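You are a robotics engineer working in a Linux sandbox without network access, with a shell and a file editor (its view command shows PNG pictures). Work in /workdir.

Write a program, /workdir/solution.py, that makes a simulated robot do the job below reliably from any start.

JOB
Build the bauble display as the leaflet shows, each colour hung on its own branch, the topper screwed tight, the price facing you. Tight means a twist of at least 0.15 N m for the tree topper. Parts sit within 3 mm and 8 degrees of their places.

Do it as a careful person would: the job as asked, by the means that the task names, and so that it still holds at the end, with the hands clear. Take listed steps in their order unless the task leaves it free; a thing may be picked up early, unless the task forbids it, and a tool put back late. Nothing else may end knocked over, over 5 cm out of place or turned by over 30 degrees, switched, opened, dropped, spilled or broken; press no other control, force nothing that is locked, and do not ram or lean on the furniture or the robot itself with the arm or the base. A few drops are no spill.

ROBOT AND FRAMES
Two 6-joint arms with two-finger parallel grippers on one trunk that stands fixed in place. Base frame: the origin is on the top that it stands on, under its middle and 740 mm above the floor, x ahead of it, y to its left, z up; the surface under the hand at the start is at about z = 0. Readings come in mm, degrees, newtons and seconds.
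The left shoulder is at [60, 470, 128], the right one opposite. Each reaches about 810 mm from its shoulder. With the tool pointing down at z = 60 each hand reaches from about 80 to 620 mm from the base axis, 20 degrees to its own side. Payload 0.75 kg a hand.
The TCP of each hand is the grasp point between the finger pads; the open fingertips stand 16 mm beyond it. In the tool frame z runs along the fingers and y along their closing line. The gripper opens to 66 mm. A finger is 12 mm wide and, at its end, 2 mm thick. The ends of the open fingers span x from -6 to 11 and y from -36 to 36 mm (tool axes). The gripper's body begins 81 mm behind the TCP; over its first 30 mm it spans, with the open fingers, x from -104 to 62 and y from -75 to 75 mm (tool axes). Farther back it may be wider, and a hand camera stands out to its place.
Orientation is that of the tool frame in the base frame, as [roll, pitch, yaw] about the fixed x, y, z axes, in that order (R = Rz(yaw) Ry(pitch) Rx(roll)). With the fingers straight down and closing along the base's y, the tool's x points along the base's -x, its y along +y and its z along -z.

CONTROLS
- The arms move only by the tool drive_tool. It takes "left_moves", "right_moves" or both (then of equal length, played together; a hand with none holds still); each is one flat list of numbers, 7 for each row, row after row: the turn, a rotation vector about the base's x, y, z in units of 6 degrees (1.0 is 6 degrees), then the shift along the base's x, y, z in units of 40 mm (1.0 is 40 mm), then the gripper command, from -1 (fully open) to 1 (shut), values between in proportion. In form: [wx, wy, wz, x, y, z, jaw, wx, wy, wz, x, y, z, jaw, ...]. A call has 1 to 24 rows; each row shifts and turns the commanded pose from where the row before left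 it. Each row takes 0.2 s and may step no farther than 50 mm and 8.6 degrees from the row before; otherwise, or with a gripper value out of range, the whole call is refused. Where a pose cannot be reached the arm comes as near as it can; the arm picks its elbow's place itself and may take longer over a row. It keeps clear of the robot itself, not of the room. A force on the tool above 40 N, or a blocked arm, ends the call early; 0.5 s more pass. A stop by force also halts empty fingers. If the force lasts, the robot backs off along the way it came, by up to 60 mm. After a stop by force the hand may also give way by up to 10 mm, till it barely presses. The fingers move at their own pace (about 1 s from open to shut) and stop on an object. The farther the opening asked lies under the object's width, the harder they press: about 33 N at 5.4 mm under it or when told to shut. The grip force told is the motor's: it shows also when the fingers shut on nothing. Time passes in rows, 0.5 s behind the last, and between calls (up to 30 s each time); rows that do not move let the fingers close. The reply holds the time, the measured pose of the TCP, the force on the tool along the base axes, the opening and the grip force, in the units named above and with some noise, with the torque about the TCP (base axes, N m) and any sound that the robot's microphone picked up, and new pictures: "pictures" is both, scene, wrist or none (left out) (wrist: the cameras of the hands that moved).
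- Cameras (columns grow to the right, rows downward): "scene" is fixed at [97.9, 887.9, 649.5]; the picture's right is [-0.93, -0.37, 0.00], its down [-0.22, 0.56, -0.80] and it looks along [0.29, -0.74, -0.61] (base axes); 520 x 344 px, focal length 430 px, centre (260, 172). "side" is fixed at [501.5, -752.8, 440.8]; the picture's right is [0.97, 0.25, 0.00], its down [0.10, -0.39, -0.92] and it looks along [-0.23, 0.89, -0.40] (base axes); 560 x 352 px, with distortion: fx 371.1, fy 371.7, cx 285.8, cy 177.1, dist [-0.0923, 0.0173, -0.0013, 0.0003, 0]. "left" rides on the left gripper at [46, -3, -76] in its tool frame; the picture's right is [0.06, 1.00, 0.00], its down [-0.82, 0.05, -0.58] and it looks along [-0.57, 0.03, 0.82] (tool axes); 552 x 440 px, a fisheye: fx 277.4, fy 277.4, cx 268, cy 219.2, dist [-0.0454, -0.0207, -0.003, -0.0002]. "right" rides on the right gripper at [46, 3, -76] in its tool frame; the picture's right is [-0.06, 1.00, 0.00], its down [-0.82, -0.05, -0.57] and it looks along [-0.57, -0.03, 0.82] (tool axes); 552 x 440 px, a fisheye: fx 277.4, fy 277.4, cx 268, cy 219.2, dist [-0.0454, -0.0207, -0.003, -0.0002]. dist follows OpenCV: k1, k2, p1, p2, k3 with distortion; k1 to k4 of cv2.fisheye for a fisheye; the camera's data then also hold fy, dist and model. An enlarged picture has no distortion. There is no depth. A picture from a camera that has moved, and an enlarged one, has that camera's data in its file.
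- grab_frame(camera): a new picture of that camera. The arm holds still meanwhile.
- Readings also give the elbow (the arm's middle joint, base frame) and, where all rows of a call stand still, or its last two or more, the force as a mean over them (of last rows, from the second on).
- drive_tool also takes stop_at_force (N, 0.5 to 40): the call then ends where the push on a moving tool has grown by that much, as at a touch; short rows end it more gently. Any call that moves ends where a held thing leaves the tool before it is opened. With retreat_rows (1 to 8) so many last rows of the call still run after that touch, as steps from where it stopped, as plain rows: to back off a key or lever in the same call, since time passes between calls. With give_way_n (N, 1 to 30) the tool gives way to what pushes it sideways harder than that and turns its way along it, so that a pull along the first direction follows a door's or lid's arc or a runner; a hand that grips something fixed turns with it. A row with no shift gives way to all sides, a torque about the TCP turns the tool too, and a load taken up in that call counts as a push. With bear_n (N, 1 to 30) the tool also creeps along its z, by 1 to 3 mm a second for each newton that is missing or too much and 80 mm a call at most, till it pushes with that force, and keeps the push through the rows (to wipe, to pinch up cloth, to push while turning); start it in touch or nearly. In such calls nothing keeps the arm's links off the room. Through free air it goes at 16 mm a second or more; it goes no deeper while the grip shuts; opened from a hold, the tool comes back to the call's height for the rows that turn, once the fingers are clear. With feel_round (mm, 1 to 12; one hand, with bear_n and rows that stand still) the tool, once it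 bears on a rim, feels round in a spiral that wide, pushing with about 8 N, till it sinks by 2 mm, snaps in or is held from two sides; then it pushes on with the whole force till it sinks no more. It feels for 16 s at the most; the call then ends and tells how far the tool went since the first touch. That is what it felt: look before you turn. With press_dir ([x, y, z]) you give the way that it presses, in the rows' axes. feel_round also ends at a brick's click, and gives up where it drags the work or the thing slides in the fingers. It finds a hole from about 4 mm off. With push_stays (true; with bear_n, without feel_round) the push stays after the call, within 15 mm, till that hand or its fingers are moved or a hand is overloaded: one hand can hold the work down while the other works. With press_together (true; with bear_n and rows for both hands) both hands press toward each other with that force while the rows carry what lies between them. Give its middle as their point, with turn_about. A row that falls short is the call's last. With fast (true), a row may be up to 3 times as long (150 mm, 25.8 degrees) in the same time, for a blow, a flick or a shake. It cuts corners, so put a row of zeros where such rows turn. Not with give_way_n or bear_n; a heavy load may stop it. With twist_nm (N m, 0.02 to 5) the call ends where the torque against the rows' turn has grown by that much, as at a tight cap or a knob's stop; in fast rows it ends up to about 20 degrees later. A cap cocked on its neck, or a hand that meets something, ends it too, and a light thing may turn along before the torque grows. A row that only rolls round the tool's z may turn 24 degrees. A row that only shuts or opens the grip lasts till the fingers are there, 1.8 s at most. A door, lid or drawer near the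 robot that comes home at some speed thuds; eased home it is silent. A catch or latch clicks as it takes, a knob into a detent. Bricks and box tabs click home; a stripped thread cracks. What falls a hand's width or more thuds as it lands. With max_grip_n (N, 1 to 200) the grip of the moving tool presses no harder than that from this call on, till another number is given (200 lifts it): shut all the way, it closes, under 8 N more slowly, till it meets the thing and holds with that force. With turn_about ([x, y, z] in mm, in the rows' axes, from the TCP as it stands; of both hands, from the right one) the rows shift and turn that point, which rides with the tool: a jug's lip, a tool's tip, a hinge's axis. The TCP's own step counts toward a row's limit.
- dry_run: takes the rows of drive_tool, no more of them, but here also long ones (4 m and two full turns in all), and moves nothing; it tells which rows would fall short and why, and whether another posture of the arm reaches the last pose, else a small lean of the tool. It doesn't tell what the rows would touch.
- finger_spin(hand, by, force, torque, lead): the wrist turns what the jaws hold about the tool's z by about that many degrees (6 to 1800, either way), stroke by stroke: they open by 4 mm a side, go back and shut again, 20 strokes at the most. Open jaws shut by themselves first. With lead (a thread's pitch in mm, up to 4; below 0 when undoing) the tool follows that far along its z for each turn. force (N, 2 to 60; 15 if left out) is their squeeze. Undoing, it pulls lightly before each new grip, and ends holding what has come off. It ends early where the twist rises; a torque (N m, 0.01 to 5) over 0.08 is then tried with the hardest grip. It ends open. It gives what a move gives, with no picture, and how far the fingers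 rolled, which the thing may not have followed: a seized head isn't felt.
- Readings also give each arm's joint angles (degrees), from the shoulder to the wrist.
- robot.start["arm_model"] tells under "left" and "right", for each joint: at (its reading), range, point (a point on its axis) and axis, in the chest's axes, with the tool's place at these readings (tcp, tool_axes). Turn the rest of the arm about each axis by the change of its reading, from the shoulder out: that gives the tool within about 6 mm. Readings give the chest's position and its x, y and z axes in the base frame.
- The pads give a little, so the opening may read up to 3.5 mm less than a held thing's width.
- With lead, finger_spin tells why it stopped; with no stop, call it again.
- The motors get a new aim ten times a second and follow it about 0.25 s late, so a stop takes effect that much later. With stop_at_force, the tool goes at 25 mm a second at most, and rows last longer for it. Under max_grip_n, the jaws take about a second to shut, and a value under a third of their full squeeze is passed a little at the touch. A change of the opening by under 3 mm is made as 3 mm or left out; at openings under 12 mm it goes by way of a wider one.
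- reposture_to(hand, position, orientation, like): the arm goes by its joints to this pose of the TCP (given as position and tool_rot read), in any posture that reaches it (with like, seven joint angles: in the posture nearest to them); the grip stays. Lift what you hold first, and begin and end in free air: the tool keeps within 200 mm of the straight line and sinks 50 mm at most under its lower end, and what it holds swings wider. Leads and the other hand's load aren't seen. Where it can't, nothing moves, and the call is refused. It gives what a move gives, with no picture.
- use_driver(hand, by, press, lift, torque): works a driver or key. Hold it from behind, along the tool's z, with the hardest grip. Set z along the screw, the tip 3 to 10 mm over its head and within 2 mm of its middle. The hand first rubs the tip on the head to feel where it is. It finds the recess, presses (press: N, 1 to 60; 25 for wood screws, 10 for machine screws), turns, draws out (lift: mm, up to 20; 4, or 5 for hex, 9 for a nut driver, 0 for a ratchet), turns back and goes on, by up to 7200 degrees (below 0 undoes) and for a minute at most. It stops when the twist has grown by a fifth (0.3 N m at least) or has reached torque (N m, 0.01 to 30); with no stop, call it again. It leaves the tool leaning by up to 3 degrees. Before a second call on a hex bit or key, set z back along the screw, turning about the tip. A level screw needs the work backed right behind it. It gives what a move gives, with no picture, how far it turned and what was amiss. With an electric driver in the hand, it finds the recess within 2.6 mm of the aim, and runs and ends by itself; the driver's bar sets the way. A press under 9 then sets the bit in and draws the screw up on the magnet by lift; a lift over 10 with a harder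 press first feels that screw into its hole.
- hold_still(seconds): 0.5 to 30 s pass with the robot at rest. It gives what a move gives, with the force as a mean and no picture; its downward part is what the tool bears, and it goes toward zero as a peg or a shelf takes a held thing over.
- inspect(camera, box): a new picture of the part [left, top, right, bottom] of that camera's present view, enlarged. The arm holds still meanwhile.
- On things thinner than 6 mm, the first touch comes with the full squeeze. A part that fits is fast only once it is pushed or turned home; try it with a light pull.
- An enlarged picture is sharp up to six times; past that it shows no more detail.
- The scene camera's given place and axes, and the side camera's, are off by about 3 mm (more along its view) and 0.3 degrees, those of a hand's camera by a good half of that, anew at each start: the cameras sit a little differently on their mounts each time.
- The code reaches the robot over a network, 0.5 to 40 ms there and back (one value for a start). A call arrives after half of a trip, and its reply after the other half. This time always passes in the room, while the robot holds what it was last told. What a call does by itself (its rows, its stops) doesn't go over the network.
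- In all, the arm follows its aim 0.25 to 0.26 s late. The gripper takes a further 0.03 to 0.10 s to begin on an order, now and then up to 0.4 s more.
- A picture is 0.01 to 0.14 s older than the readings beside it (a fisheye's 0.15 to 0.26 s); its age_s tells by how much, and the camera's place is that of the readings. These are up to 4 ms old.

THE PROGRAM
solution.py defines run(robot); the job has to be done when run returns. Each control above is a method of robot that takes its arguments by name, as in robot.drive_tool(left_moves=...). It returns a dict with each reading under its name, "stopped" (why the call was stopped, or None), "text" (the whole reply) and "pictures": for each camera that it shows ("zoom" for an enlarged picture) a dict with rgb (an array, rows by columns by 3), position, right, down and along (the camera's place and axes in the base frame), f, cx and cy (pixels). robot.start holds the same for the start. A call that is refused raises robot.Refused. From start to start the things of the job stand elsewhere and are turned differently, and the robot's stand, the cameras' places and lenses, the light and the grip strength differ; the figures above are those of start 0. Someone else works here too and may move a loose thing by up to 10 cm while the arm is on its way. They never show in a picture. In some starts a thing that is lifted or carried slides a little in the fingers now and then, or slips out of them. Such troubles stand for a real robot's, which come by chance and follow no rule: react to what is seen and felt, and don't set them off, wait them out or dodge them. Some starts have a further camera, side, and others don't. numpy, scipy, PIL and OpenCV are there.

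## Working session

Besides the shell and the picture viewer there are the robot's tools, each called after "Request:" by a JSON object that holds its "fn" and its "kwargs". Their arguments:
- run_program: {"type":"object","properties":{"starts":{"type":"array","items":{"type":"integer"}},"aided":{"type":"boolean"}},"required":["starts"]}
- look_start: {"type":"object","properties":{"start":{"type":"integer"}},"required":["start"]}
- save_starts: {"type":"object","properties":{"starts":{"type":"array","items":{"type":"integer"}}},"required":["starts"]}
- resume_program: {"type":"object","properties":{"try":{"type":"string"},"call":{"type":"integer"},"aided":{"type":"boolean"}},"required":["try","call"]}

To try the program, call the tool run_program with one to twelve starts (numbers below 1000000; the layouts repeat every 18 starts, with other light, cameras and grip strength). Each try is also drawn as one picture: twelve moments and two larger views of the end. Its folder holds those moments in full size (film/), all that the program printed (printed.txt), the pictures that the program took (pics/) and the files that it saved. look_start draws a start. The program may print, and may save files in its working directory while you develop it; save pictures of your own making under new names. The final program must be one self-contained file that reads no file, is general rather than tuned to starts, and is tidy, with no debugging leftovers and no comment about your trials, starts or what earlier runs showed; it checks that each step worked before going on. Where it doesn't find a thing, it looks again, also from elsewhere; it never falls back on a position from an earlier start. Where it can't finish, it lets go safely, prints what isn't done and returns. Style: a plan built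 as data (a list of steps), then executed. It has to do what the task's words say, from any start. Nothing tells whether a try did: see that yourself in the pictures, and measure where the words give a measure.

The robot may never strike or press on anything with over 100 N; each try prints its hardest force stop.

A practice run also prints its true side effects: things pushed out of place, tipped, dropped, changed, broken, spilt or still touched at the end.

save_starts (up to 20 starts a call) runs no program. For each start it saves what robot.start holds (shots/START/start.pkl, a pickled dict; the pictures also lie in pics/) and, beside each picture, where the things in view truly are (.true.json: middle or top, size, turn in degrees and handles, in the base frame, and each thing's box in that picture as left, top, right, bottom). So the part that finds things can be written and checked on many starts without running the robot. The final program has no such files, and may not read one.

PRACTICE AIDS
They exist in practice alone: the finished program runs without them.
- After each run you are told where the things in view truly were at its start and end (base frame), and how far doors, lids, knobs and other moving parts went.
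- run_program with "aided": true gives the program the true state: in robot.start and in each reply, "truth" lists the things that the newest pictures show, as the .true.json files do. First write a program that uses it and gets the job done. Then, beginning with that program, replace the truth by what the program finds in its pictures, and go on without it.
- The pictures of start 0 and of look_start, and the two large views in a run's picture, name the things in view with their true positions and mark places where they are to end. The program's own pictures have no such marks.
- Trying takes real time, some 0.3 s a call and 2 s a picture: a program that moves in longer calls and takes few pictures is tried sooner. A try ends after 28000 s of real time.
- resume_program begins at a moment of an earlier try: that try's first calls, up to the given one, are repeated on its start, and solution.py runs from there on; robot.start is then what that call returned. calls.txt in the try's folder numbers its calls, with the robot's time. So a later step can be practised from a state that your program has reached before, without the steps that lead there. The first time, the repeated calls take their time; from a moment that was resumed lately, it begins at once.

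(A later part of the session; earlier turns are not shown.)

Request:
{"fn": "run_program", "kwargs": {"starts": [15012,15121,15231,15340,15449,15558,15669,15778,15887,15997,16107,16216]}}

```text
start 15012: the program ran to its end; ended at 2597 s after 1838 calls; force stops 0; side effects: none; picture: runs/068_start15012/film.png
truly, at the start (base frame, mm): marble base middle [373.0, 154.0, 141.0], turned -82.0 degrees; long sleeve middle [444.0, -2.0, 38.0], turned -101.0 degrees; longest branch middle [346.0, -242.0, 7.0], turned 13.0 degrees; hooked bauble middle [256.0, 486.0, 47.0], turned -98.0 degrees; hooked bauble middle [307.0, 418.0, 47.0], turned -98.0 degrees; hooked bauble middle [299.0, 359.0, 47.0], turned -98.0 degrees; hooked bauble middle [434.0, 462.0, 47.0], turned -98.0 degrees; short sleeve middle [158.0, 228.0, 18.0], turned -79.0 degrees; long branch middle [376.0, -155.0, 7.0], turned -4.0 degrees; hooked bauble middle [240.0, 367.0, 47.0], turned -98.0 degrees; hooked bauble middle [375.0, 470.0, 47.0], turned -98.0 degrees; short sleeve middle [355.0, 278.0, 18.0], turned -93.0 degrees; short branch middle [357.0, -102.0, 7.0], turned -1.0 degrees; hooked bauble middle [315.0, 478.0, 47.0], turned -98.0 degrees; hooked bauble middle [359.0, 351.0, 47.0], turned -98.0 degrees; short sleeve middle [401.0, 270.0, 18.0], turned -54.0 degrees
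truly, at the end (base frame, mm): marble base middle [372.0, 153.0, 141.0], turned -81.0 degrees; long sleeve middle [372.0, 152.0, 68.0], turned -97.0 degrees; longest branch middle [372.0, 153.0, 112.0], turned 98.0 degrees; hooked bauble middle [364.0, 217.0, 78.0], turned 6.0 degrees; hooked bauble middle [381.0, 88.0, 78.0], turned 10.0 degrees; hooked bauble middle [389.0, 32.0, 78.0], turned 8.0 degrees; hooked bauble middle [356.0, 273.0, 78.0], turned 8.0 degrees; short sleeve middle [372.0, 153.0, 137.0], turned 80.0 degrees; long branch middle [372.0, 153.0, 162.0], turned 8.0 degrees; hooked bauble middle [275.0, 139.0, 128.0], turned -82.0 degrees; hooked bauble middle [470.0, 167.0, 128.0], turned -82.0 degrees; short sleeve middle [372.0, 153.0, 187.0], turned -133.0 degrees; short branch middle [372.0, 153.0, 212.0], turned -83.0 degrees; hooked bauble middle [381.0, 80.0, 178.0], turned 7.0 degrees; hooked bauble middle [364.0, 226.0, 178.0], turned 7.0 degrees; short sleeve middle [373.0, 153.0, 237.0], turned 27.0 degrees
hang a red bauble on the longest branch, 122 mm from the post: the red bauble has slipped out of the left hand
hang a blue bauble on the short branch, 74 mm from the post: the blue bauble has slipped out of the left hand
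hang a pink bauble on the shortest branch, 50 mm from the post: the pink bauble has slipped out of the left hand

start 15121: the program ran to its end; ended at 2521 s after 1768 calls; force stops 0; side effects: none; picture: runs/068_start15121/film.png
truly, at the start (base frame, mm): marble base middle [353.0, 125.0, 141.0], turned -95.0 degrees; long sleeve middle [452.0, 103.0, 38.0], turned -83.0 degrees; longest branch middle [301.0, -233.0, 7.0], turned -12.0 degrees; hooked bauble middle [240.0, 464.0, 47.0], turned -93.0 degrees; hooked bauble middle [296.0, 400.0, 47.0], turned -93.0 degrees; hooked bauble middle [293.0, 340.0, 47.0], turned -93.0 degrees; hooked bauble middle [419.0, 453.0, 47.0], turned -93.0 degrees; short sleeve middle [229.0, 150.0, 18.0], turned -89.0 degrees; long branch middle [335.0, -149.0, 7.0], turned 1.0 degrees; hooked bauble middle [233.0, 344.0, 47.0], turned -93.0 degrees; hooked bauble middle [360.0, 457.0, 47.0], turned -93.0 degrees; short sleeve middle [239.0, 205.0, 18.0], turned -96.0 degrees; short branch middle [398.0, -98.0, 7.0], turned 4.0 degrees; hooked bauble middle [300.0, 460.0, 47.0], turned -93.0 degrees; hooked bauble middle [352.0, 337.0, 47.0], turned -93.0 degrees; short sleeve middle [252.0, 250.0, 18.0], turned -108.0 degrees
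truly, at the end (base frame, mm): marble base middle [349.0, 122.0, 141.0], turned -99.0 degrees; long sleeve middle [349.0, 123.0, 68.0], turned -85.0 degrees; longest branch middle [350.0, 122.0, 112.0], turned 80.0 degrees; hooked bauble middle [338.0, 58.0, 78.0], turned -6.0 degrees; hooked bauble middle [329.0, 2.0, 78.0], turned -9.0 degrees; hooked bauble middle [370.0, 242.0, 78.0], turned -10.0 degrees; hooked bauble middle [360.0, 187.0, 78.0], turned -14.0 degrees; short sleeve middle [349.0, 122.0, 237.0], turned -38.0 degrees; long branch middle [350.0, 122.0, 162.0], turned 169.0 degrees; hooked bauble middle [252.0, 140.0, 128.0], turned -100.0 degrees; hooked bauble middle [446.0, 104.0, 128.0], turned -100.0 degrees; short sleeve middle [349.0, 122.0, 187.0], turned -116.0 degrees; short branch middle [349.0, 122.0, 212.0], turned 78.0 degrees; hooked bauble middle [365.0, 194.0, 178.0], turned -12.0 degrees; hooked bauble middle [334.0, 50.0, 178.0], turned -12.0 degrees; short sleeve middle [349.0, 122.0, 137.0], turned -140.0 degrees
hang a red bauble on the longest branch, 65 mm from the post: the red bauble has slipped out of the left hand
hang a red bauble on the longest branch, 65 mm from the post: the red bauble has slipped out of the left hand
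hang a pink bauble on the shortest branch, 50 mm from the post: the pink bauble has slipped out of the left hand

start 15231: the program ran to its end; ended at 1883 s after 1292 calls; force stops 0; side effects: none; picture: runs/068_start15231/film.png
truly, at the start (base frame, mm): marble base middle [390.0, 156.0, 141.0], turned -105.0 degrees; long sleeve middle [487.0, 25.0, 38.0], turned -75.0 degrees; longest branch middle [263.0, -239.0, 7.0], turned 15.0 degrees; hooked bauble middle [291.0, 451.0, 47.0], turned -91.0 degrees; hooked bauble middle [349.0, 390.0, 47.0], turned -91.0 degrees; hooked bauble middle [348.0, 330.0, 47.0], turned -91.0 degrees; hooked bauble middle [470.0, 447.0, 47.0], turned -91.0 degrees; short sleeve middle [237.0, 267.0, 18.0], turned -97.0 degrees; long branch middle [361.0, -159.0, 7.0], turned -1.0 degrees; hooked bauble middle [288.0, 331.0, 47.0], turned -91.0 degrees; hooked bauble middle [410.0, 448.0, 47.0], turned -91.0 degrees; short sleeve middle [206.0, 174.0, 18.0], turned -73.0 degrees; short branch middle [315.0, -104.0, 7.0], turned -3.0 degrees; hooked bauble middle [351.0, 450.0, 47.0], turned -91.0 degrees; hooked bauble middle [408.0, 328.0, 47.0], turned -91.0 degrees; short sleeve middle [275.0, 208.0, 18.0], turned -81.0 degrees
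truly, at the end (base frame, mm): marble base middle [381.0, 148.0, 141.0], turned -97.0 degrees; long sleeve middle [382.0, 148.0, 68.0], turned -176.0 degrees; longest branch middle [381.0, 148.0, 112.0], turned 87.0 degrees; hooked bauble middle [385.0, 213.0, 78.0], turned -7.0 degrees; hooked bauble middle [372.0, 353.0, 36.0], turned -134.0 degrees; hooked bauble middle [378.0, 83.0, 78.0], turned 1.0 degrees; hooked bauble middle [599.0, 404.0, 14.0], turned -27.0 degrees; short sleeve middle [381.0, 148.0, 137.0], turned -164.0 degrees; long branch middle [381.0, 148.0, 162.0], turned 174.0 degrees; hooked bauble middle [287.0, 331.0, 47.0], turned -91.0 degrees; hooked bauble middle [409.0, 448.0, 47.0], turned -91.0 degrees; short sleeve middle [381.0, 148.0, 187.0], turned -139.0 degrees; short branch middle [381.0, 148.0, 212.0], turned -98.0 degrees; hooked bauble middle [349.0, 450.0, 47.0], turned -91.0 degrees; hooked bauble middle [407.0, 329.0, 47.0], turned -91.0 degrees; short sleeve middle [381.0, 148.0, 237.0], turned -122.0 degrees
hang a red bauble on the longest branch, 65 mm from the post: the red bauble has slipped out of the left hand
hang a red bauble on the longest branch, 122 mm from the post: the red bauble has slipped out of the left hand
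hang a red bauble on the longest branch, 122 mm from the post: not found: red bauble
hang a red bauble on the longest branch, 122 mm from the post: not found: red bauble
Stopped: it has gone wrong too often
Not done: hang a red bauble on the longest branch, 122 mm from the post

start 15340: the program ran to its end; ended at 2400 s after 1734 calls; force stops 0; side effects: none; picture: runs/068_start15340/film.png
truly, at the start (base frame, mm): marble base middle [418.0, 134.0, 141.0], turned -90.0 degrees; long sleeve middle [474.0, -37.0, 38.0], turned -120.0 degrees; longest branch middle [393.0, -240.0, 7.0], turned 2.0 degrees; hooked bauble middle [227.0, 456.0, 47.0], turned -88.0 degrees; hooked bauble middle [289.0, 398.0, 47.0], turned -88.0 degrees; hooked bauble middle [290.0, 338.0, 47.0], turned -88.0 degrees; hooked bauble middle [407.0, 461.0, 47.0], turned -88.0 degrees; short sleeve middle [152.0, 158.0, 18.0], turned -86.0 degrees; long branch middle [354.0, -176.0, 7.0], turned 6.0 degrees; hooked bauble middle [230.0, 336.0, 47.0], turned -88.0 degrees; hooked bauble middle [347.0, 460.0, 47.0], turned -88.0 degrees; short sleeve middle [289.0, 200.0, 18.0], turned -78.0 degrees; short branch middle [378.0, -109.0, 7.0], turned -5.0 degrees; hooked bauble middle [287.0, 458.0, 47.0], turned -88.0 degrees; hooked bauble middle [350.0, 340.0, 47.0], turned -88.0 degrees; short sleeve middle [405.0, 260.0, 18.0], turned -63.0 degrees
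truly, at the end (base frame, mm): marble base middle [418.0, 134.0, 141.0], turned -94.0 degrees; long sleeve middle [418.0, 134.0, 68.0], turned -82.0 degrees; longest branch middle [418.0, 134.0, 112.0], turned 86.0 degrees; hooked bauble middle [423.0, 200.0, 78.0], turned -7.0 degrees; hooked bauble middle [413.0, 69.0, 78.0], turned -2.0 degrees; hooked bauble middle [409.0, 12.0, 78.0], turned -4.0 degrees; hooked bauble middle [427.0, 255.0, 78.0], turned -4.0 degrees; short sleeve middle [418.0, 134.0, 137.0], turned 81.0 degrees; long branch middle [418.0, 134.0, 162.0], turned 176.0 degrees; hooked bauble middle [321.0, 141.0, 128.0], turned -94.0 degrees; hooked bauble middle [515.0, 126.0, 128.0], turned -94.0 degrees; short sleeve middle [418.0, 133.0, 187.0], turned -139.0 degrees; short branch middle [418.0, 134.0, 212.0], turned -94.0 degrees; hooked bauble middle [423.0, 208.0, 178.0], turned -4.0 degrees; hooked bauble middle [413.0, 60.0, 178.0], turned -4.0 degrees; short sleeve middle [418.0, 134.0, 237.0], turned -123.0 degrees
hang a red bauble on the longest branch, 122 mm from the post: the red bauble has slipped out of the left hand
hang a blue bauble on the short branch, 74 mm from the post: the blue bauble has slipped out of the left hand
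hang a pink bauble on the shortest branch, 50 mm from the post: the pink bauble has slipped out of the left hand

start 15449: the program ran to its end; ended at 1619 s after 1047 calls; force stops 0; side effects: none; picture: runs/068_start15449/film.png
truly, at the start (base frame, mm): marble base middle [382.0, 138.0, 141.0], turned -85.0 degrees; long sleeve middle [379.0, 25.0, 38.0], turned -63.0 degrees; longest branch middle [291.0, -253.0, 7.0], turned 12.0 degrees; hooked bauble middle [254.0, 455.0, 47.0], turned -89.0 degrees; hooked bauble middle [316.0, 396.0, 47.0], turned -89.0 degrees; hooked bauble middle [317.0, 336.0, 47.0], turned -89.0 degrees; hooked bauble middle [434.0, 459.0, 47.0], turned -89.0 degrees; short sleeve middle [165.0, 170.0, 18.0], turned -74.0 degrees; long branch middle [297.0, -165.0, 7.0], turned -7.0 degrees; hooked bauble middle [257.0, 335.0, 47.0], turned -89.0 degrees; hooked bauble middle [374.0, 458.0, 47.0], turned -89.0 degrees; short sleeve middle [257.0, 269.0, 18.0], turned -110.0 degrees; short branch middle [389.0, -106.0, 7.0], turned 0.0 degrees; hooked bauble middle [314.0, 456.0, 47.0], turned -89.0 degrees; hooked bauble middle [377.0, 338.0, 47.0], turned -89.0 degrees; short sleeve middle [342.0, 247.0, 18.0], turned -82.0 degrees
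truly, at the end (base frame, mm): marble base middle [382.0, 137.0, 141.0], turned -87.0 degrees; long sleeve middle [382.0, 137.0, 68.0], turned -158.0 degrees; longest branch middle [382.0, 138.0, 112.0], turned -87.0 degrees; hooked bauble middle [385.0, 72.0, 78.0], turned 7.0 degrees; hooked bauble middle [379.0, 202.0, 78.0], turned 9.0 degrees; hooked bauble middle [388.0, 17.0, 78.0], turned 3.0 degrees; hooked bauble middle [421.0, 229.0, 15.0], turned 72.0 degrees; short sleeve middle [382.0, 137.0, 187.0], turned -140.0 degrees; long branch middle [382.0, 137.0, 162.0], turned -177.0 degrees; hooked bauble middle [257.0, 335.0, 47.0], turned -89.0 degrees; hooked bauble middle [374.0, 458.0, 47.0], turned -89.0 degrees; short sleeve middle [382.0, 138.0, 137.0], turned 91.0 degrees; short branch middle [382.0, 137.0, 212.0], turned 91.0 degrees; hooked bauble middle [314.0, 456.0, 47.0], turned -89.0 degrees; hooked bauble middle [377.0, 338.0, 47.0], turned -89.0 degrees; short sleeve middle [382.0, 137.0, 237.0], turned -143.0 degrees
hang a red bauble on the longest branch, 122 mm from the post: the red bauble has slipped out of the left hand
hang a red bauble on the longest branch, 122 mm from the post: there is no room to take the red bauble
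hang a red bauble on the longest branch, 122 mm from the post: there is no room to take the red bauble
hang a red bauble on the longest branch, 122 mm from the post: there is no room to take the red bauble
hang a red bauble on the longest branch, 122 mm from the post: there is no room to take the red bauble
hang a red bauble on the longest branch, 122 mm from the post: there is no room to take the red bauble
Stopped: it has gone wrong too often
Not done: hang a red bauble on the longest branch, 122 mm from the post

start 15558: the program ran to its end; ended at 2513 s after 1737 calls; force stops 0; side effects: none; picture: runs/068_start15558/film.png
truly, at the start (base frame, mm): marble base middle [402.0, 157.0, 141.0], turned -81.0 degrees; long sleeve middle [486.0, 24.0, 38.0], turned -92.0 degrees; longest branch middle [389.0, -253.0, 7.0], turned 4.0 degrees; hooked bauble middle [246.0, 486.0, 47.0], turned -95.0 degrees; hooked bauble middle [300.0, 421.0, 47.0], turned -95.0 degrees; hooked bauble middle [295.0, 361.0, 47.0], turned -95.0 degrees; hooked bauble middle [426.0, 469.0, 47.0], turned -95.0 degrees; short sleeve middle [189.0, 267.0, 18.0], turned -98.0 degrees; long branch middle [282.0, -151.0, 7.0], turned -3.0 degrees; hooked bauble middle [235.0, 367.0, 47.0], turned -95.0 degrees; hooked bauble middle [366.0, 475.0, 47.0], turned -95.0 degrees; short sleeve middle [262.0, 287.0, 18.0], turned -95.0 degrees; short branch middle [365.0, -105.0, 7.0], turned 0.0 degrees; hooked bauble middle [306.0, 480.0, 47.0], turned -95.0 degrees; hooked bauble middle [354.0, 355.0, 47.0], turned -95.0 degrees; short sleeve middle [214.0, 170.0, 18.0], turned -93.0 degrees
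truly, at the end (base frame, mm): marble base middle [401.0, 157.0, 141.0], turned -82.0 degrees; long sleeve middle [401.0, 157.0, 68.0], turned -96.0 degrees; longest branch middle [401.0, 157.0, 112.0], turned 98.0 degrees; hooked bauble middle [392.0, 221.0, 78.0], turned 4.0 degrees; hooked bauble middle [385.0, 277.0, 78.0], turned 8.0 degrees; hooked bauble middle [410.0, 92.0, 78.0], turned 8.0 degrees; hooked bauble middle [417.0, 37.0, 78.0], turned 6.0 degrees; short sleeve middle [401.0, 158.0, 137.0], turned 132.0 degrees; long branch middle [401.0, 157.0, 162.0], turned -172.0 degrees; hooked bauble middle [498.0, 172.0, 128.0], turned -82.0 degrees; hooked bauble middle [304.0, 143.0, 128.0], turned -81.0 degrees; short sleeve middle [401.0, 158.0, 187.0], turned -169.0 degrees; short branch middle [401.0, 157.0, 212.0], turned 95.0 degrees; hooked bauble middle [395.0, 230.0, 178.0], turned 5.0 degrees; hooked bauble middle [407.0, 83.0, 178.0], turned 5.0 degrees; short sleeve middle [401.0, 157.0, 237.0], turned 153.0 degrees
hang a red bauble on the longest branch, 65 mm from the post: the red bauble has slipped out of the left hand
hang a red bauble on the longest branch, 122 mm from the post: the red bauble has slipped out of the left hand
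hang a pink bauble on the shortest branch, 50 mm from the post: the pink bauble has slipped out of the left hand

start 15669: the program ran to its end; ended at 2578 s after 1813 calls; force stops 0; side effects: none; picture: runs/068_start15669/film.png
truly, at the start (base frame, mm): marble base middle [356.0, 136.0, 141.0], turned -94.0 degrees; long sleeve middle [446.0, -6.0, 38.0], turned -89.0 degrees; longest branch middle [407.0, -261.0, 7.0], turned 5.0 degrees; hooked bauble middle [278.0, 467.0, 47.0], turned -94.0 degrees; hooked bauble middle [333.0, 403.0, 47.0], turned -94.0 degrees; hooked bauble middle [329.0, 343.0, 47.0], turned -94.0 degrees; hooked bauble middle [458.0, 453.0, 47.0], turned -94.0 degrees; short sleeve middle [194.0, 213.0, 18.0], turned -110.0 degrees; long branch middle [315.0, -177.0, 7.0], turned -10.0 degrees; hooked bauble middle [269.0, 347.0, 47.0], turned -94.0 degrees; hooked bauble middle [398.0, 458.0, 47.0], turned -94.0 degrees; short sleeve middle [192.0, 168.0, 18.0], turned -110.0 degrees; short branch middle [360.0, -91.0, 7.0], turned 1.0 degrees; hooked bauble middle [338.0, 462.0, 47.0], turned -94.0 degrees; hooked bauble middle [388.0, 338.0, 47.0], turned -94.0 degrees; short sleeve middle [287.0, 267.0, 18.0], turned -86.0 degrees
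truly, at the end (base frame, mm): marble base middle [355.0, 135.0, 141.0], turned -96.0 degrees; long sleeve middle [355.0, 135.0, 68.0], turned -173.0 degrees; longest branch middle [355.0, 135.0, 112.0], turned 84.0 degrees; hooked bauble middle [368.0, 256.0, 78.0], turned -6.0 degrees; hooked bauble middle [362.0, 200.0, 78.0], turned -7.0 degrees; hooked bauble middle [341.0, 14.0, 78.0], turned -6.0 degrees; hooked bauble middle [348.0, 70.0, 78.0], turned -5.0 degrees; short sleeve middle [354.0, 135.0, 137.0], turned -72.0 degrees; long branch middle [355.0, 135.0, 162.0], turned 173.0 degrees; hooked bauble middle [453.0, 124.0, 128.0], turned -96.0 degrees; hooked bauble middle [258.0, 146.0, 128.0], turned -97.0 degrees; short sleeve middle [355.0, 135.0, 237.0], turned -164.0 degrees; short branch middle [355.0, 135.0, 212.0], turned -99.0 degrees; hooked bauble middle [344.0, 63.0, 178.0], turned -8.0 degrees; hooked bauble middle [366.0, 208.0, 178.0], turned -9.0 degrees; short sleeve middle [354.0, 135.0, 187.0], turned -171.0 degrees
hang a red bauble on the longest branch, 65 mm from the post: the red bauble has slipped out of the left hand
hang a red bauble on the longest branch, 65 mm from the post: the red bauble has slipped out of the left hand
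hang a gold bauble on the long branch, 98 mm from the post: the gold bauble has slipped out of the left hand

start 15778: the program ran to its end; ended at 2396 s after 1653 calls; force stops 0; side effects: none; picture: runs/068_start15778/film.png
truly, at the start (base frame, mm): marble base middle [368.0, 154.0, 141.0], turned -84.0 degrees; long sleeve middle [462.0, 52.0, 38.0], turned -96.0 degrees; longest branch middle [341.0, -246.0, 7.0], turned -16.0 degrees; hooked bauble middle [269.0, 483.0, 47.0], turned -89.0 degrees; hooked bauble middle [330.0, 425.0, 47.0], turned -89.0 degrees; hooked bauble middle [331.0, 365.0, 47.0], turned -89.0 degrees; hooked bauble middle [449.0, 487.0, 47.0], turned -89.0 degrees; short sleeve middle [253.0, 151.0, 18.0], turned -88.0 degrees; long branch middle [351.0, -162.0, 7.0], turned -3.0 degrees; hooked bauble middle [271.0, 363.0, 47.0], turned -89.0 degrees; hooked bauble middle [389.0, 486.0, 47.0], turned -89.0 degrees; short sleeve middle [224.0, 245.0, 18.0], turned -87.0 degrees; short branch middle [382.0, -107.0, 7.0], turned -6.0 degrees; hooked bauble middle [329.0, 485.0, 47.0], turned -89.0 degrees; hooked bauble middle [391.0, 366.0, 47.0], turned -89.0 degrees; short sleeve middle [419.0, 286.0, 18.0], turned -66.0 degrees
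truly, at the end (base frame, mm): marble base middle [369.0, 155.0, 141.0], turned -85.0 degrees; long sleeve middle [369.0, 156.0, 68.0], turned -96.0 degrees; longest branch middle [369.0, 156.0, 112.0], turned 95.0 degrees; hooked bauble middle [374.0, 91.0, 78.0], turned 9.0 degrees; hooked bauble middle [379.0, 35.0, 78.0], turned 5.0 degrees; hooked bauble middle [364.0, 221.0, 78.0], turned 1.0 degrees; hooked bauble middle [359.0, 277.0, 78.0], turned 5.0 degrees; short sleeve middle [369.0, 156.0, 187.0], turned -82.0 degrees; long branch middle [369.0, 156.0, 162.0], turned -175.0 degrees; hooked bauble middle [271.0, 148.0, 128.0], turned -86.0 degrees; hooked bauble middle [467.0, 163.0, 128.0], turned -85.0 degrees; short sleeve middle [369.0, 156.0, 137.0], turned -130.0 degrees; short branch middle [369.0, 155.0, 212.0], turned -87.0 degrees; hooked bauble middle [365.0, 229.0, 178.0], turned 3.0 degrees; hooked bauble middle [372.0, 82.0, 178.0], turned 3.0 degrees; short sleeve middle [369.0, 156.0, 237.0], turned 18.0 degrees
hang a red bauble on the longest branch, 65 mm from the post: the red bauble has slipped out of the left hand
hang a red bauble on the longest branch, 122 mm from the post: the red bauble has slipped out of the left hand
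hang a gold bauble on the long branch, 98 mm from the post: the gold bauble has slipped out of the left hand

start 15887: the program ran to its end; ended at 2411 s after 1656 calls; force stops 0; side effects: none; picture: runs/068_start15887/film.png
truly, at the start (base frame, mm): marble base middle [350.0, 154.0, 141.0], turned -104.0 degrees; long sleeve middle [442.0, 31.0, 38.0], turned -97.0 degrees; longest branch middle [278.0, -204.0, 7.0], turned 2.0 degrees; hooked bauble middle [232.0, 492.0, 47.0], turned -91.0 degrees; hooked bauble middle [290.0, 431.0, 47.0], turned -91.0 degrees; hooked bauble middle [288.0, 371.0, 47.0], turned -91.0 degrees; hooked bauble middle [411.0, 487.0, 47.0], turned -91.0 degrees; short sleeve middle [202.0, 145.0, 18.0], turned -81.0 degrees; long branch middle [348.0, -158.0, 7.0], turned 0.0 degrees; hooked bauble middle [228.0, 372.0, 47.0], turned -91.0 degrees; hooked bauble middle [352.0, 489.0, 47.0], turned -91.0 degrees; short sleeve middle [210.0, 93.0, 18.0], turned -115.0 degrees; short branch middle [364.0, -93.0, 7.0], turned -1.0 degrees; hooked bauble middle [292.0, 491.0, 47.0], turned -91.0 degrees; hooked bauble middle [348.0, 369.0, 47.0], turned -91.0 degrees; short sleeve middle [232.0, 272.0, 18.0], turned -126.0 degrees
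truly, at the end (base frame, mm): marble base middle [348.0, 155.0, 141.0], turned -104.0 degrees; long sleeve middle [348.0, 156.0, 68.0], turned -96.0 degrees; longest branch middle [348.0, 156.0, 112.0], turned 78.0 degrees; hooked bauble middle [362.0, 218.0, 78.0], turned -15.0 degrees; hooked bauble middle [334.0, 92.0, 78.0], turned -8.0 degrees; hooked bauble middle [374.0, 273.0, 78.0], turned -12.0 degrees; hooked bauble middle [322.0, 36.0, 78.0], turned -10.0 degrees; short sleeve middle [348.0, 155.0, 187.0], turned -106.0 degrees; long branch middle [348.0, 155.0, 162.0], turned 170.0 degrees; hooked bauble middle [439.0, 122.0, 40.0], turned 72.0 degrees; hooked bauble middle [253.0, 172.0, 128.0], turned -98.0 degrees; short sleeve middle [348.0, 155.0, 237.0], turned -146.0 degrees; short branch middle [348.0, 155.0, 212.0], turned -102.0 degrees; hooked bauble middle [364.0, 228.0, 178.0], turned -12.0 degrees; hooked bauble middle [333.0, 82.0, 178.0], turned -12.0 degrees; short sleeve middle [348.0, 156.0, 137.0], turned 130.0 degrees
hang a gold bauble on the long branch, 98 mm from the post: the gold bauble has slipped out of the left hand
hang a gold bauble on the long branch, 98 mm from the post: the gold bauble does not hang on the long branch
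hang a blue bauble on the short branch, 74 mm from the post: the blue bauble has slipped out of the left hand
hang a pink bauble on the shortest branch, 50 mm from the post: the pink bauble has slipped out of the left hand
check a gold bauble on the long branch, 98 mm from the post: the gold bauble is not seen on the long branch
check a gold bauble on the long branch, 98 mm from the post: there is no room to take the gold bauble
check a gold bauble on the long branch, 98 mm from the post: there is no room to take the gold bauble
check a gold bauble on the long branch, 98 mm from the post: there is no room to take the gold bauble
check a gold bauble on the long branch, 98 mm from the post: there is no room to take the gold bauble
check a gold bauble on the long branch, 98 mm from the post: there is no room to take the gold bauble
Stopped: it has gone wrong too often
Not done: check a gold bauble on the long branch, 98 mm from the post

start 15997: the program ran to its end; ended at 2108 s after 1435 calls; force stops 0; side effects: none; picture: runs/068_start15997/film.png
truly, at the start (base frame, mm): marble base middle [406.0, 141.0, 141.0], turned -72.0 degrees; long sleeve middle [428.0, 24.0, 38.0], turned -89.0 degrees; longest branch middle [305.0, -213.0, 7.0], turned 5.0 degrees; hooked bauble middle [309.0, 472.0, 47.0], turned -94.0 degrees; hooked bauble middle [365.0, 409.0, 47.0], turned -94.0 degrees; hooked bauble middle [362.0, 349.0, 47.0], turned -94.0 degrees; hooked bauble middle [489.0, 461.0, 47.0], turned -94.0 degrees; short sleeve middle [176.0, 220.0, 18.0], turned -85.0 degrees; long branch middle [381.0, -150.0, 7.0], turned 3.0 degrees; hooked bauble middle [302.0, 352.0, 47.0], turned -94.0 degrees; hooked bauble middle [429.0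, 465.0, 47.0], turned -94.0 degrees; short sleeve middle [286.0, 179.0, 18.0], turned -94.0 degrees; short branch middle [343.0, -100.0, 7.0], turned -1.0 degrees; hooked bauble middle [369.0, 469.0, 47.0], turned -94.0 degrees; hooked bauble middle [422.0, 345.0, 47.0], turned -94.0 degrees; short sleeve middle [344.0, 279.0, 18.0], turned -126.0 degrees
truly, at the end (base frame, mm): marble base middle [419.0, 146.0, 141.0], turned -88.0 degrees; long sleeve middle [418.0, 145.0, 68.0], turned -164.0 degrees; longest branch middle [419.0, 146.0, 112.0], turned 89.0 degrees; hooked bauble middle [420.0, 211.0, 78.0], turned -5.0 degrees; hooked bauble middle [417.0, 82.0, 78.0], turned 2.0 degrees; hooked bauble middle [422.0, 268.0, 78.0], turned -1.0 degrees; hooked bauble middle [415.0, 24.0, 78.0], turned -1.0 degrees; short sleeve middle [419.0, 146.0, 137.0], turned 32.0 degrees; long branch middle [419.0, 146.0, 162.0], turned -179.0 degrees; hooked bauble middle [321.0, 143.0, 128.0], turned -88.0 degrees; hooked bauble middle [516.0, 148.0, 128.0], turned -88.0 degrees; short sleeve middle [419.0, 146.0, 237.0], turned -139.0 degrees; short branch middle [418.0, 146.0, 212.0], turned -90.0 degrees; hooked bauble middle [419.0, 72.0, 178.0], turned 4.0 degrees; hooked bauble middle [418.0, 220.0, 178.0], turned -4.0 degrees; short sleeve middle [418.0, 146.0, 187.0], turned 156.0 degrees
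hang a gold bauble on the long branch, 98 mm from the post: the gold bauble has slipped out of the left hand
hang a gold bauble on the long branch, 98 mm from the post: the gold bauble has slipped out of the left hand
hang a pink bauble on the shortest branch, 50 mm from the post: the pink bauble has slipped out of the left hand
hang a pink bauble on the shortest branch, 50 mm from the post: there is no room to take the pink bauble
hang a pink bauble on the shortest branch, 50 mm from the post: there is no room to take the pink bauble
hang a pink bauble on the shortest branch, 50 mm from the post: there is no room to take the pink bauble
hang a pink bauble on the shortest branch, 50 mm from the post: there is no room to take the pink bauble
hang a pink bauble on the shortest branch, 50 mm from the post: there is no room to take the pink bauble
Stopped: it has gone wrong too often
Not done: hang a pink bauble on the shortest branch, 50 mm from the post

start 16107: the program ran to its end; ended at 1961 s after 1338 calls; force stops 0; side effects: none; picture: runs/068_start16107/film.png
truly, at the start (base frame, mm): marble base middle [388.0, 99.0, 141.0], turned -90.0 degrees; long sleeve middle [467.0, -32.0, 38.0], turned -83.0 degrees; longest branch middle [249.0, -224.0, 7.0], turned -1.0 degrees; hooked bauble middle [232.0, 459.0, 47.0], turned -86.0 degrees; hooked bauble middle [296.0, 404.0, 47.0], turned -86.0 degrees; hooked bauble middle [301.0, 344.0, 47.0], turned -86.0 degrees; hooked bauble middle [412.0, 473.0, 47.0], turned -86.0 degrees; short sleeve middle [216.0, 167.0, 18.0], turned -93.0 degrees; long branch middle [384.0, -171.0, 7.0], turned 4.0 degrees; hooked bauble middle [241.0, 340.0, 47.0], turned -86.0 degrees; hooked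 bauble middle [352.0, 468.0, 47.0], turned -86.0 degrees; short sleeve middle [284.0, 228.0, 18.0], turned -53.0 degrees; short branch middle [297.0, -114.0, 7.0], turned -4.0 degrees; hooked bauble middle [292.0, 464.0, 47.0], turned -86.0 degrees; hooked bauble middle [361.0, 349.0, 47.0], turned -86.0 degrees; short sleeve middle [420.0, 210.0, 18.0], turned -60.0 degrees
truly, at the end (base frame, mm): marble base middle [388.0, 99.0, 141.0], turned -90.0 degrees; long sleeve middle [388.0, 99.0, 68.0], turned -166.0 degrees; longest branch middle [388.0, 99.0, 112.0], turned 90.0 degrees; hooked bauble middle [388.0, 164.0, 78.0], turned -2.0 degrees; hooked bauble middle [387.0, 34.0, 78.0], turned 0.0 degrees; hooked bauble middle [388.0, -23.0, 78.0], turned 0.0 degrees; hooked bauble middle [389.0, 221.0, 78.0], turned 0.0 degrees; short sleeve middle [389.0, 99.0, 187.0], turned -18.0 degrees; long branch middle [388.0, 99.0, 162.0], turned 179.0 degrees; hooked bauble middle [290.0, 101.0, 128.0], turned -91.0 degrees; hooked bauble middle [486.0, 96.0, 128.0], turned -91.0 degrees; short sleeve middle [388.0, 99.0, 137.0], turned -74.0 degrees; short branch middle [388.0, 99.0, 212.0], turned 88.0 degrees; hooked bauble middle [386.0, 25.0, 178.0], turned -2.0 degrees; hooked bauble middle [371.0, 193.0, 15.0], turned 141.0 degrees; short sleeve middle [388.0, 99.0, 237.0], turned 24.0 degrees
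hang a red bauble on the longest branch, 122 mm from the post: the red bauble has slipped out of the left hand
hang a blue bauble on the short branch, 74 mm from the post: the blue bauble has slipped out of the left hand
hang a blue bauble on the short branch, 74 mm from the post: there is no room to take the blue bauble
hang a blue bauble on the short branch, 74 mm from the post: there is no room to take the blue bauble
hang a blue bauble on the short branch, 74 mm from the post: there is no room to take the blue bauble
hang a blue bauble on the short branch, 74 mm from the post: there is no room to take the blue bauble
hang a blue bauble on the short branch, 74 mm from the post: there is no room to take the blue bauble
Stopped: it has gone wrong too often
Not done: hang a blue bauble on the short branch, 74 mm from the post

start 16216: the program ran to its end; ended at 1802 s after 1223 calls; force stops 0; side effects: dtree bauble on the floor; picture: runs/068_start16216/film.png
truly, at the start (base frame, mm): marble base middle [375.0, 151.0, 141.0], turned -128.0 degrees; long sleeve middle [446.0, -4.0, 38.0], turned -103.0 degrees; longest branch middle [383.0, -237.0, 7.0], turned -7.0 degrees; hooked bauble middle [228.0, 487.0, 47.0], turned -97.0 degrees; hooked bauble middle [280.0, 420.0, 47.0], turned -97.0 degrees; hooked bauble middle [272.0, 360.0, 47.0], turned -97.0 degrees; hooked bauble middle [407.0, 464.0, 47.0], turned -97.0 degrees; short sleeve middle [224.0, 257.0, 18.0], turned -110.0 degrees; long branch middle [372.0, -169.0, 7.0], turned -5.0 degrees; hooked bauble middle [213.0, 368.0, 47.0], turned -97.0 degrees; hooked bauble middle [347.0, 472.0, 47.0], turned -97.0 degrees; short sleeve middle [360.0, 276.0, 18.0], turned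 -94.0 degrees; short branch middle [345.0, -109.0, 7.0], turned 1.0 degrees; hooked bauble middle [288.0, 479.0, 47.0], turned -97.0 degrees; hooked bauble middle [332.0, 353.0, 47.0], turned -97.0 degrees; short sleeve middle [216.0, 139.0, 18.0], turned -65.0 degrees
truly, at the end (base frame, mm): marble base middle [359.0, 144.0, 141.0], turned -116.0 degrees; long sleeve middle [359.0, 144.0, 68.0], turned 149.0 degrees; longest branch middle [360.0, 144.0, 112.0], turned 67.0 degrees; hooked bauble middle [334.0, 84.0, 78.0], turned -19.0 degrees; hooked bauble middle [304.0, 813.0, -726.0], turned 163.0 degrees; hooked bauble middle [272.0, 360.0, 47.0], turned -97.0 degrees; hooked bauble middle [406.0, 464.0, 47.0], turned -97.0 degrees; short sleeve middle [359.0, 144.0, 137.0], turned 160.0 degrees; long branch middle [360.0, 144.0, 162.0], turned 154.0 degrees; hooked bauble middle [212.0, 368.0, 47.0], turned -97.0 degrees; hooked bauble middle [346.0, 472.0, 47.0], turned -97.0 degrees; short sleeve middle [360.0, 144.0, 187.0], turned -171.0 degrees; short branch middle [360.0, 144.0, 212.0], turned 62.0 degrees; hooked bauble middle [287.0, 479.0, 47.0], turned -97.0 degrees; hooked bauble middle [331.0, 353.0, 47.0], turned -97.0 degrees; short sleeve middle [360.0, 144.0, 237.0], turned -105.0 degrees
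hang a red bauble on the longest branch, 65 mm from the post: the red bauble has slipped out of the left hand
hang a red bauble on the longest branch, 65 mm from the post: not found: red bauble
hang a red bauble on the longest branch, 65 mm from the post: not found: red bauble
Stopped: it has gone wrong too often
Not done: hang a red bauble on the longest branch, 65 mm from the post
```

```bash
cd /workdir; for d in runs/068*; do echo $d; grep -a -A6 "DROP" $d/notes.txt | grep -a "DROP\|FOUND" | cut -c1-70 | tr '\n' ';'; echo; grep -a " dry [lr] .*bauble" $d/notes.txt | awk '{printf "%s %s%s %s %s %s;",$1,$3,$6,$7,$8,$9}'; echo; done; grep -a -A75 "DROP gold" runs/068_start15887/notes.txt | cut -c1-150
```

```text
runs/068_start15012
897 DROP red bauble [304.8 363.1 68.2];1236 DROP blue bauble [304.3 377.3 70.3];1566 DROP pink bauble [281.5 204.5 187.4];
987 l[308.0 355.0] 84 13;1023 l[308.0 355.0] 101 6;1287 l[367.0 346.0] 94 41;1326 l[367.0 346.0] 94 1;1366 l[367.0 346.0] 80 1;1405 l[367.0 346.0] 61 5;1446 l[367.0 346.0] 77 5;1613 l[170.0 40.0] -20 108;1651 l[378.0 404.0] 58 27;1690 l[378.0 404.0] 82 0;1726 l[378.0 404.0] 81 5;
runs/068_start15121
898 DROP red bauble [304.9 396.6 72.8];951 DROP red bauble [288.7 338.5 93.5];1457 DROP pink bauble [438.0 97.6 221.8];
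1042 l[304.0 398.0] 81 5;1125 l[300.0 338.0] 104 40;1162 l[300.0 338.0] 85 2;1557 r[200.0 40.0] -124 98;1599 l[364.0 394.0] 40 38;1641 l[364.0 394.0] 104 4;
runs/068_start15231
876 DROP red bauble [344.8 377.5 80.3];970 DROP red bauble [493.0 443.3 66.0];

runs/068_start15340
879 DROP red bauble [288.0 335.7 74.3];1274 DROP blue bauble [229.3 192.4 76.3];1485 DROP pink bauble [332.0 136.9 223.0];
973 l[230.0 70.0] 167 83;1011 l[294.0 335.0] 156 38;1054 l[294.0 335.0] 91 1;1325 l[354.0 337.0] 148 65;1364 l[354.0 337.0] 61 13;1534 l[260.0 40.0] 168 110;1572 l[354.0 396.0] 130 29;1610 l[354.0 396.0] 91 1;
runs/068_start15449
973 DROP red bauble [393.3 291.1 75.7];

runs/068_start15558
890 DROP red bauble [334.9 385.6 119.7];985 DROP red bauble [433.3 429.6 52.6];1565 DROP pink bauble [487.4 238.6 181.7];
1033 l[301.0 420.0] 94 76;1073 l[301.0 420.0] 65 38;1112 l[301.0 420.0] 111 4;1152 l[301.0 420.0] 79 5;1230 l[426.0 468.0] 153 47;1268 l[426.0 468.0] 101 1;1623 l[361.0 414.0] 75 6;
runs/068_start15669
814 DROP red bauble [321.4 529.8 62.4];907 DROP red bauble [279.5 312.4 99.7];1447 DROP gold bauble [351.6 421.4 124.8];
1009 l[267.0 467.0] 105 42;1048 l[267.0 467.0] 88 7;1089 l[267.0 467.0] 86 1;1173 l[318.0 345.0] 134 98;1214 l[318.0 345.0] 98 75;1251 l[318.0 345.0] 47 40;1289 l[318.0 345.0] 60 12;1326 l[318.0 345.0] 88 3;1493 l[389.0 461.0] 74 56;1532 l[389.0 461.0] 97 3;
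runs/068_start15778
824 DROP red bauble [324.7 424.1 76.4];914 DROP red bauble [445.2 443.5 78.1];1312 DROP gold bauble [499.9 341.5 87.1];
964 l[330.0 425.0] 147 86;1005 l[330.0 425.0] 119 40;1045 l[330.0 425.0] 114 3;1127 l[448.0 488.0] 26 29;1164 l[448.0 488.0] 82 4;1366 l[387.0 487.0] 96 6;
runs/068_start15887
988 DROP gold bauble [223.2 188.7 126.6];1266 DROP blue bauble [295.0 441.3 59.0];1472 DROP pink bauble [405.1 389.7 100.4];
1074 l[237.0 372.0] 86 1;1135 l[237.0 372.0] 84 1;1358 l[300.0 490.0] 87 1;
runs/068_start15997
963 DROP gold bauble [271.5 130.6 130.1];1012 DROP gold bauble [371.7 411.0 88.6];1360 DROP pink bauble [505.3 125.8 225.6];
1094 l[432.0 463.0] 127 36;1139 l[432.0 463.0] 87 0;
runs/068_start16107
925 DROP red bauble [321.6 425.3 120.3];1268 DROP blue bauble [353.8 329.5 68.7];
1014 l[294.0 344.0] 69 54;1054 l[294.0 344.0] 60 5;
runs/068_start16216
901 DROP red bauble [401.0 470.5 131.4];

988 DROP gold bauble [223.2 188.7 126.6]
990 TROUBLE the gold bauble has slipped out of the left hand 
993 base in sup 0.23/60 [456.1 -122.9] -123.0
994 base in sup 0.80/60 [338.4 156.5] -114.2
998 view base pic149 sup 0.93/90 [0.0 0.1 0.0 0.0 -0.0 0.0]
1001 match gold bauble pic150 sup 0.10/263 [-5.5 -3.7 -4.0 0.0 -0.0 0.0]
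1004 match gold bauble pic151 sup 0.12/303 [6.5 -2.2 5.5 2.0 2.2 0.1]
1007 match gold bauble pic152 sup 0.11/235 [-1.6 3.8 -5.7 0.0 0.0 0.0]
1007 MISS None
1010 FOUND gold bauble [222.3 183.6 24.0] 0.0
1016 study pic154,155 [223.0 189.1 20.6] 1.8
1021 match gold bauble pic156 sup 0.86/249 [-0.7 -0.1 1.2 0.1 -0.0 0.5]
1026 match gold bauble pic157 sup 0.88/253 [0.0 0.0 -0.2 0.2 0.2 1.3]
1031 take gold bauble [0.4 1.0 1.5] 1.1
1034 match gold bauble pic158 sup 0.79/200 [0.5 0.2 0.5 0.3 0.1 0.0]
1034 dry go 9 -90
1034 outward 0.0
1040 match gold bauble pic159 sup 0.76/119 [0.3 0.0 -0.1 -0.0 -0.3 -0.0]
1040 match long branch pic159 sup 0.93/112 [-0.1 -0.4 0.6 -0.0 -0.1 -0.5]
1040 rod 32.8 [15.8 36.0]
1044 match gold bauble pic160 sup 0.89/123 [0.1 0.1 0.1 0.1 -0.1 -0.0]
1044 match long branch pic160 sup 0.99/162 [-0.2 0.2 -0.0 0.0 0.0 -0.0]
1044 rod -1.1 [16.0 36.7]
1050 match gold bauble pic161 sup 0.71/178 [0.1 -0.1 -0.2 -0.2 -0.1 -0.0]
1050 match long branch pic161 sup 1.00/105 [-0.1 0.1 -0.4 0.0 0.0 -0.1]
1050 rod -0.4 [-0.8 42.1]
1054 match long branch pic162 sup 0.96/165 [0.1 -0.5 0.1 -0.0 -0.0 -0.0]
1054 match gold bauble pic162 sup 0.78/203 [-0.1 0.1 0.3 0.4 0.3 -0.6]
1054 hung -0.3 [0.5 -0.2 -0.6] -90
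1055 == mark s17
1061 match gold bauble pic163 sup 0.89/332 [0.3 0.3 0.2 0.4 -0.5 0.6]
1066 match gold bauble pic164 sup 0.89/317 [0.5 0.5 -0.0 -0.2 -0.2 -0.1]
1071 take gold bauble [-0.3 -0.6 1.0] 38.4
1074 match gold bauble pic165 sup 0.80/269 [0.1 0.2 0.3 -0.4 1.0 0.2]
1074 dry l gold bauble [237.0 372.0] 86 1
1080 match gold bauble pic166 sup 0.89/266 [-0.1 0.3 0.1 -0.7 -0.3 -0.2]
1091 FOUND gold bauble [241.7 365.6 24.4] 0.0
1097 study pic168,169 [241.5 365.4 17.7] 18.5
1100 match gold bauble pic170 sup 0.35/202 [-4.2 5.3 1.5 -0.0 0.1 -17.9]
1105 match gold bauble pic171 sup 0.26/322 [0.2 -1.3 0.8 0.6 0.0 -0.2]
1113 FOUND gold bauble [238.8 372.7 21.0] 0.0
1119 study pic174,175 [237.9 372.9 29.2] 9.4
1122 match gold bauble pic176 sup 0.95/234 [-0.4 0.7 -1.8 -0.4 0.7 1.6]
1127 match gold bauble pic177 sup 0.95/313 [-0.4 0.6 0.2 0.2 0.1 0.2]
1132 take gold bauble [-0.4 0.4 0.6] 38.4
1135 match gold bauble pic178 sup 0.77/314 [-0.4 -0.0 0.6 -0.2 -0.6 -0.9]
1135 dry l gold bauble [237.0 372.0] 84 1
1138 match gold bauble pic179 sup 0.82/304 [0.1 -0.2 0.2 0.4 -0.3 -0.3]
1148 FOUND gold bauble [240.4 365.4 25.6] 0.0
1154 study pic181,182 [237.8 367.4 30.3] 15.4
1158 match gold bauble pic183 sup 0.81/242 [-0.2 5.9 -2.5 0.1 0.8 0.1]
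1163 match gold bauble pic184 sup 0.77/260 [-0.1 0.2 -0.0 0.1 0.1 1.7]
1168 take gold bauble [1.0 -0.8 1.2] 0.9
1171 match gold bauble pic185 sup 0.74/205 [1.3 -0.3 -0.3 -0.2 -1.4 0.5]
1171 dry go 9 -90
1171 outward 0.0
1177 match gold bauble pic186 sup 0.62/128 [-0.0 0.1 -0.0 0.2 0.2 0.1]
1177 match long branch pic186 sup 0.90/118 [-0.1 -0.6 0.3 0.0 0.1 -0.1]
1177 rod -31.7 [17.2 34.6]
1181 match gold bauble pic187 sup 0.72/138 [-0.2 0.0 -0.0 0.2 0.6 0.2]
1181 match long branch pic187 sup 0.98/172 [-0.1 0.0 -0.0 -0.0 -0.1 0.2]
1181 rod 1.2 [17.2 36.1]
1189 match gold bauble pic188 sup 0.70/158 [-0.0 -0.3 0.0 -0.1 0.6 0.2]
1189 match long branch pic188 sup 0.96/180 [0.8 1.0 0.6 0.0 0.5 0.8]
1189 rod 1.0 [13.2 35.4]
1194 match gold bauble pic189 sup 0.70/159 [2.4 -0.6 0.1 -0.2 -1.5 0.3]
1194 match long branch pic189 sup 0.97/181 [1.0 0.9 1.0 0.0 0.6 0.9]
1194 rod 1.2 [13.0 35.4]
1199 match gold bauble pic190 sup 0.69/173 [1.2 -1.3 -0.2 -1.1 -0.5 0.2]
1199 match long branch pic190 sup 0.54/177 [0.7 0.6 -0.3 0.1 1.8 0.5]
1199 rod 1.6 [6.1 31.8]
1204 match gold bauble pic191 sup 0.74/164 [1.7 -0.6 0.1 -0.2 -0.8 0.2]
1204 match long branch pic191 sup 0.63/183 [0.7 0.9 1.0 0.0 0.2 0.5]
1204 rod 1.8 [7.0 32.1]
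1209 match gold bauble pic192 sup 0.76/164 [0.0 0.2 0.1 0.4 0.5 0.1]
1209 match long branch pic192 sup 0.59/180 [0.3 0.8 0.5 0.0 0.3 0.3]
```

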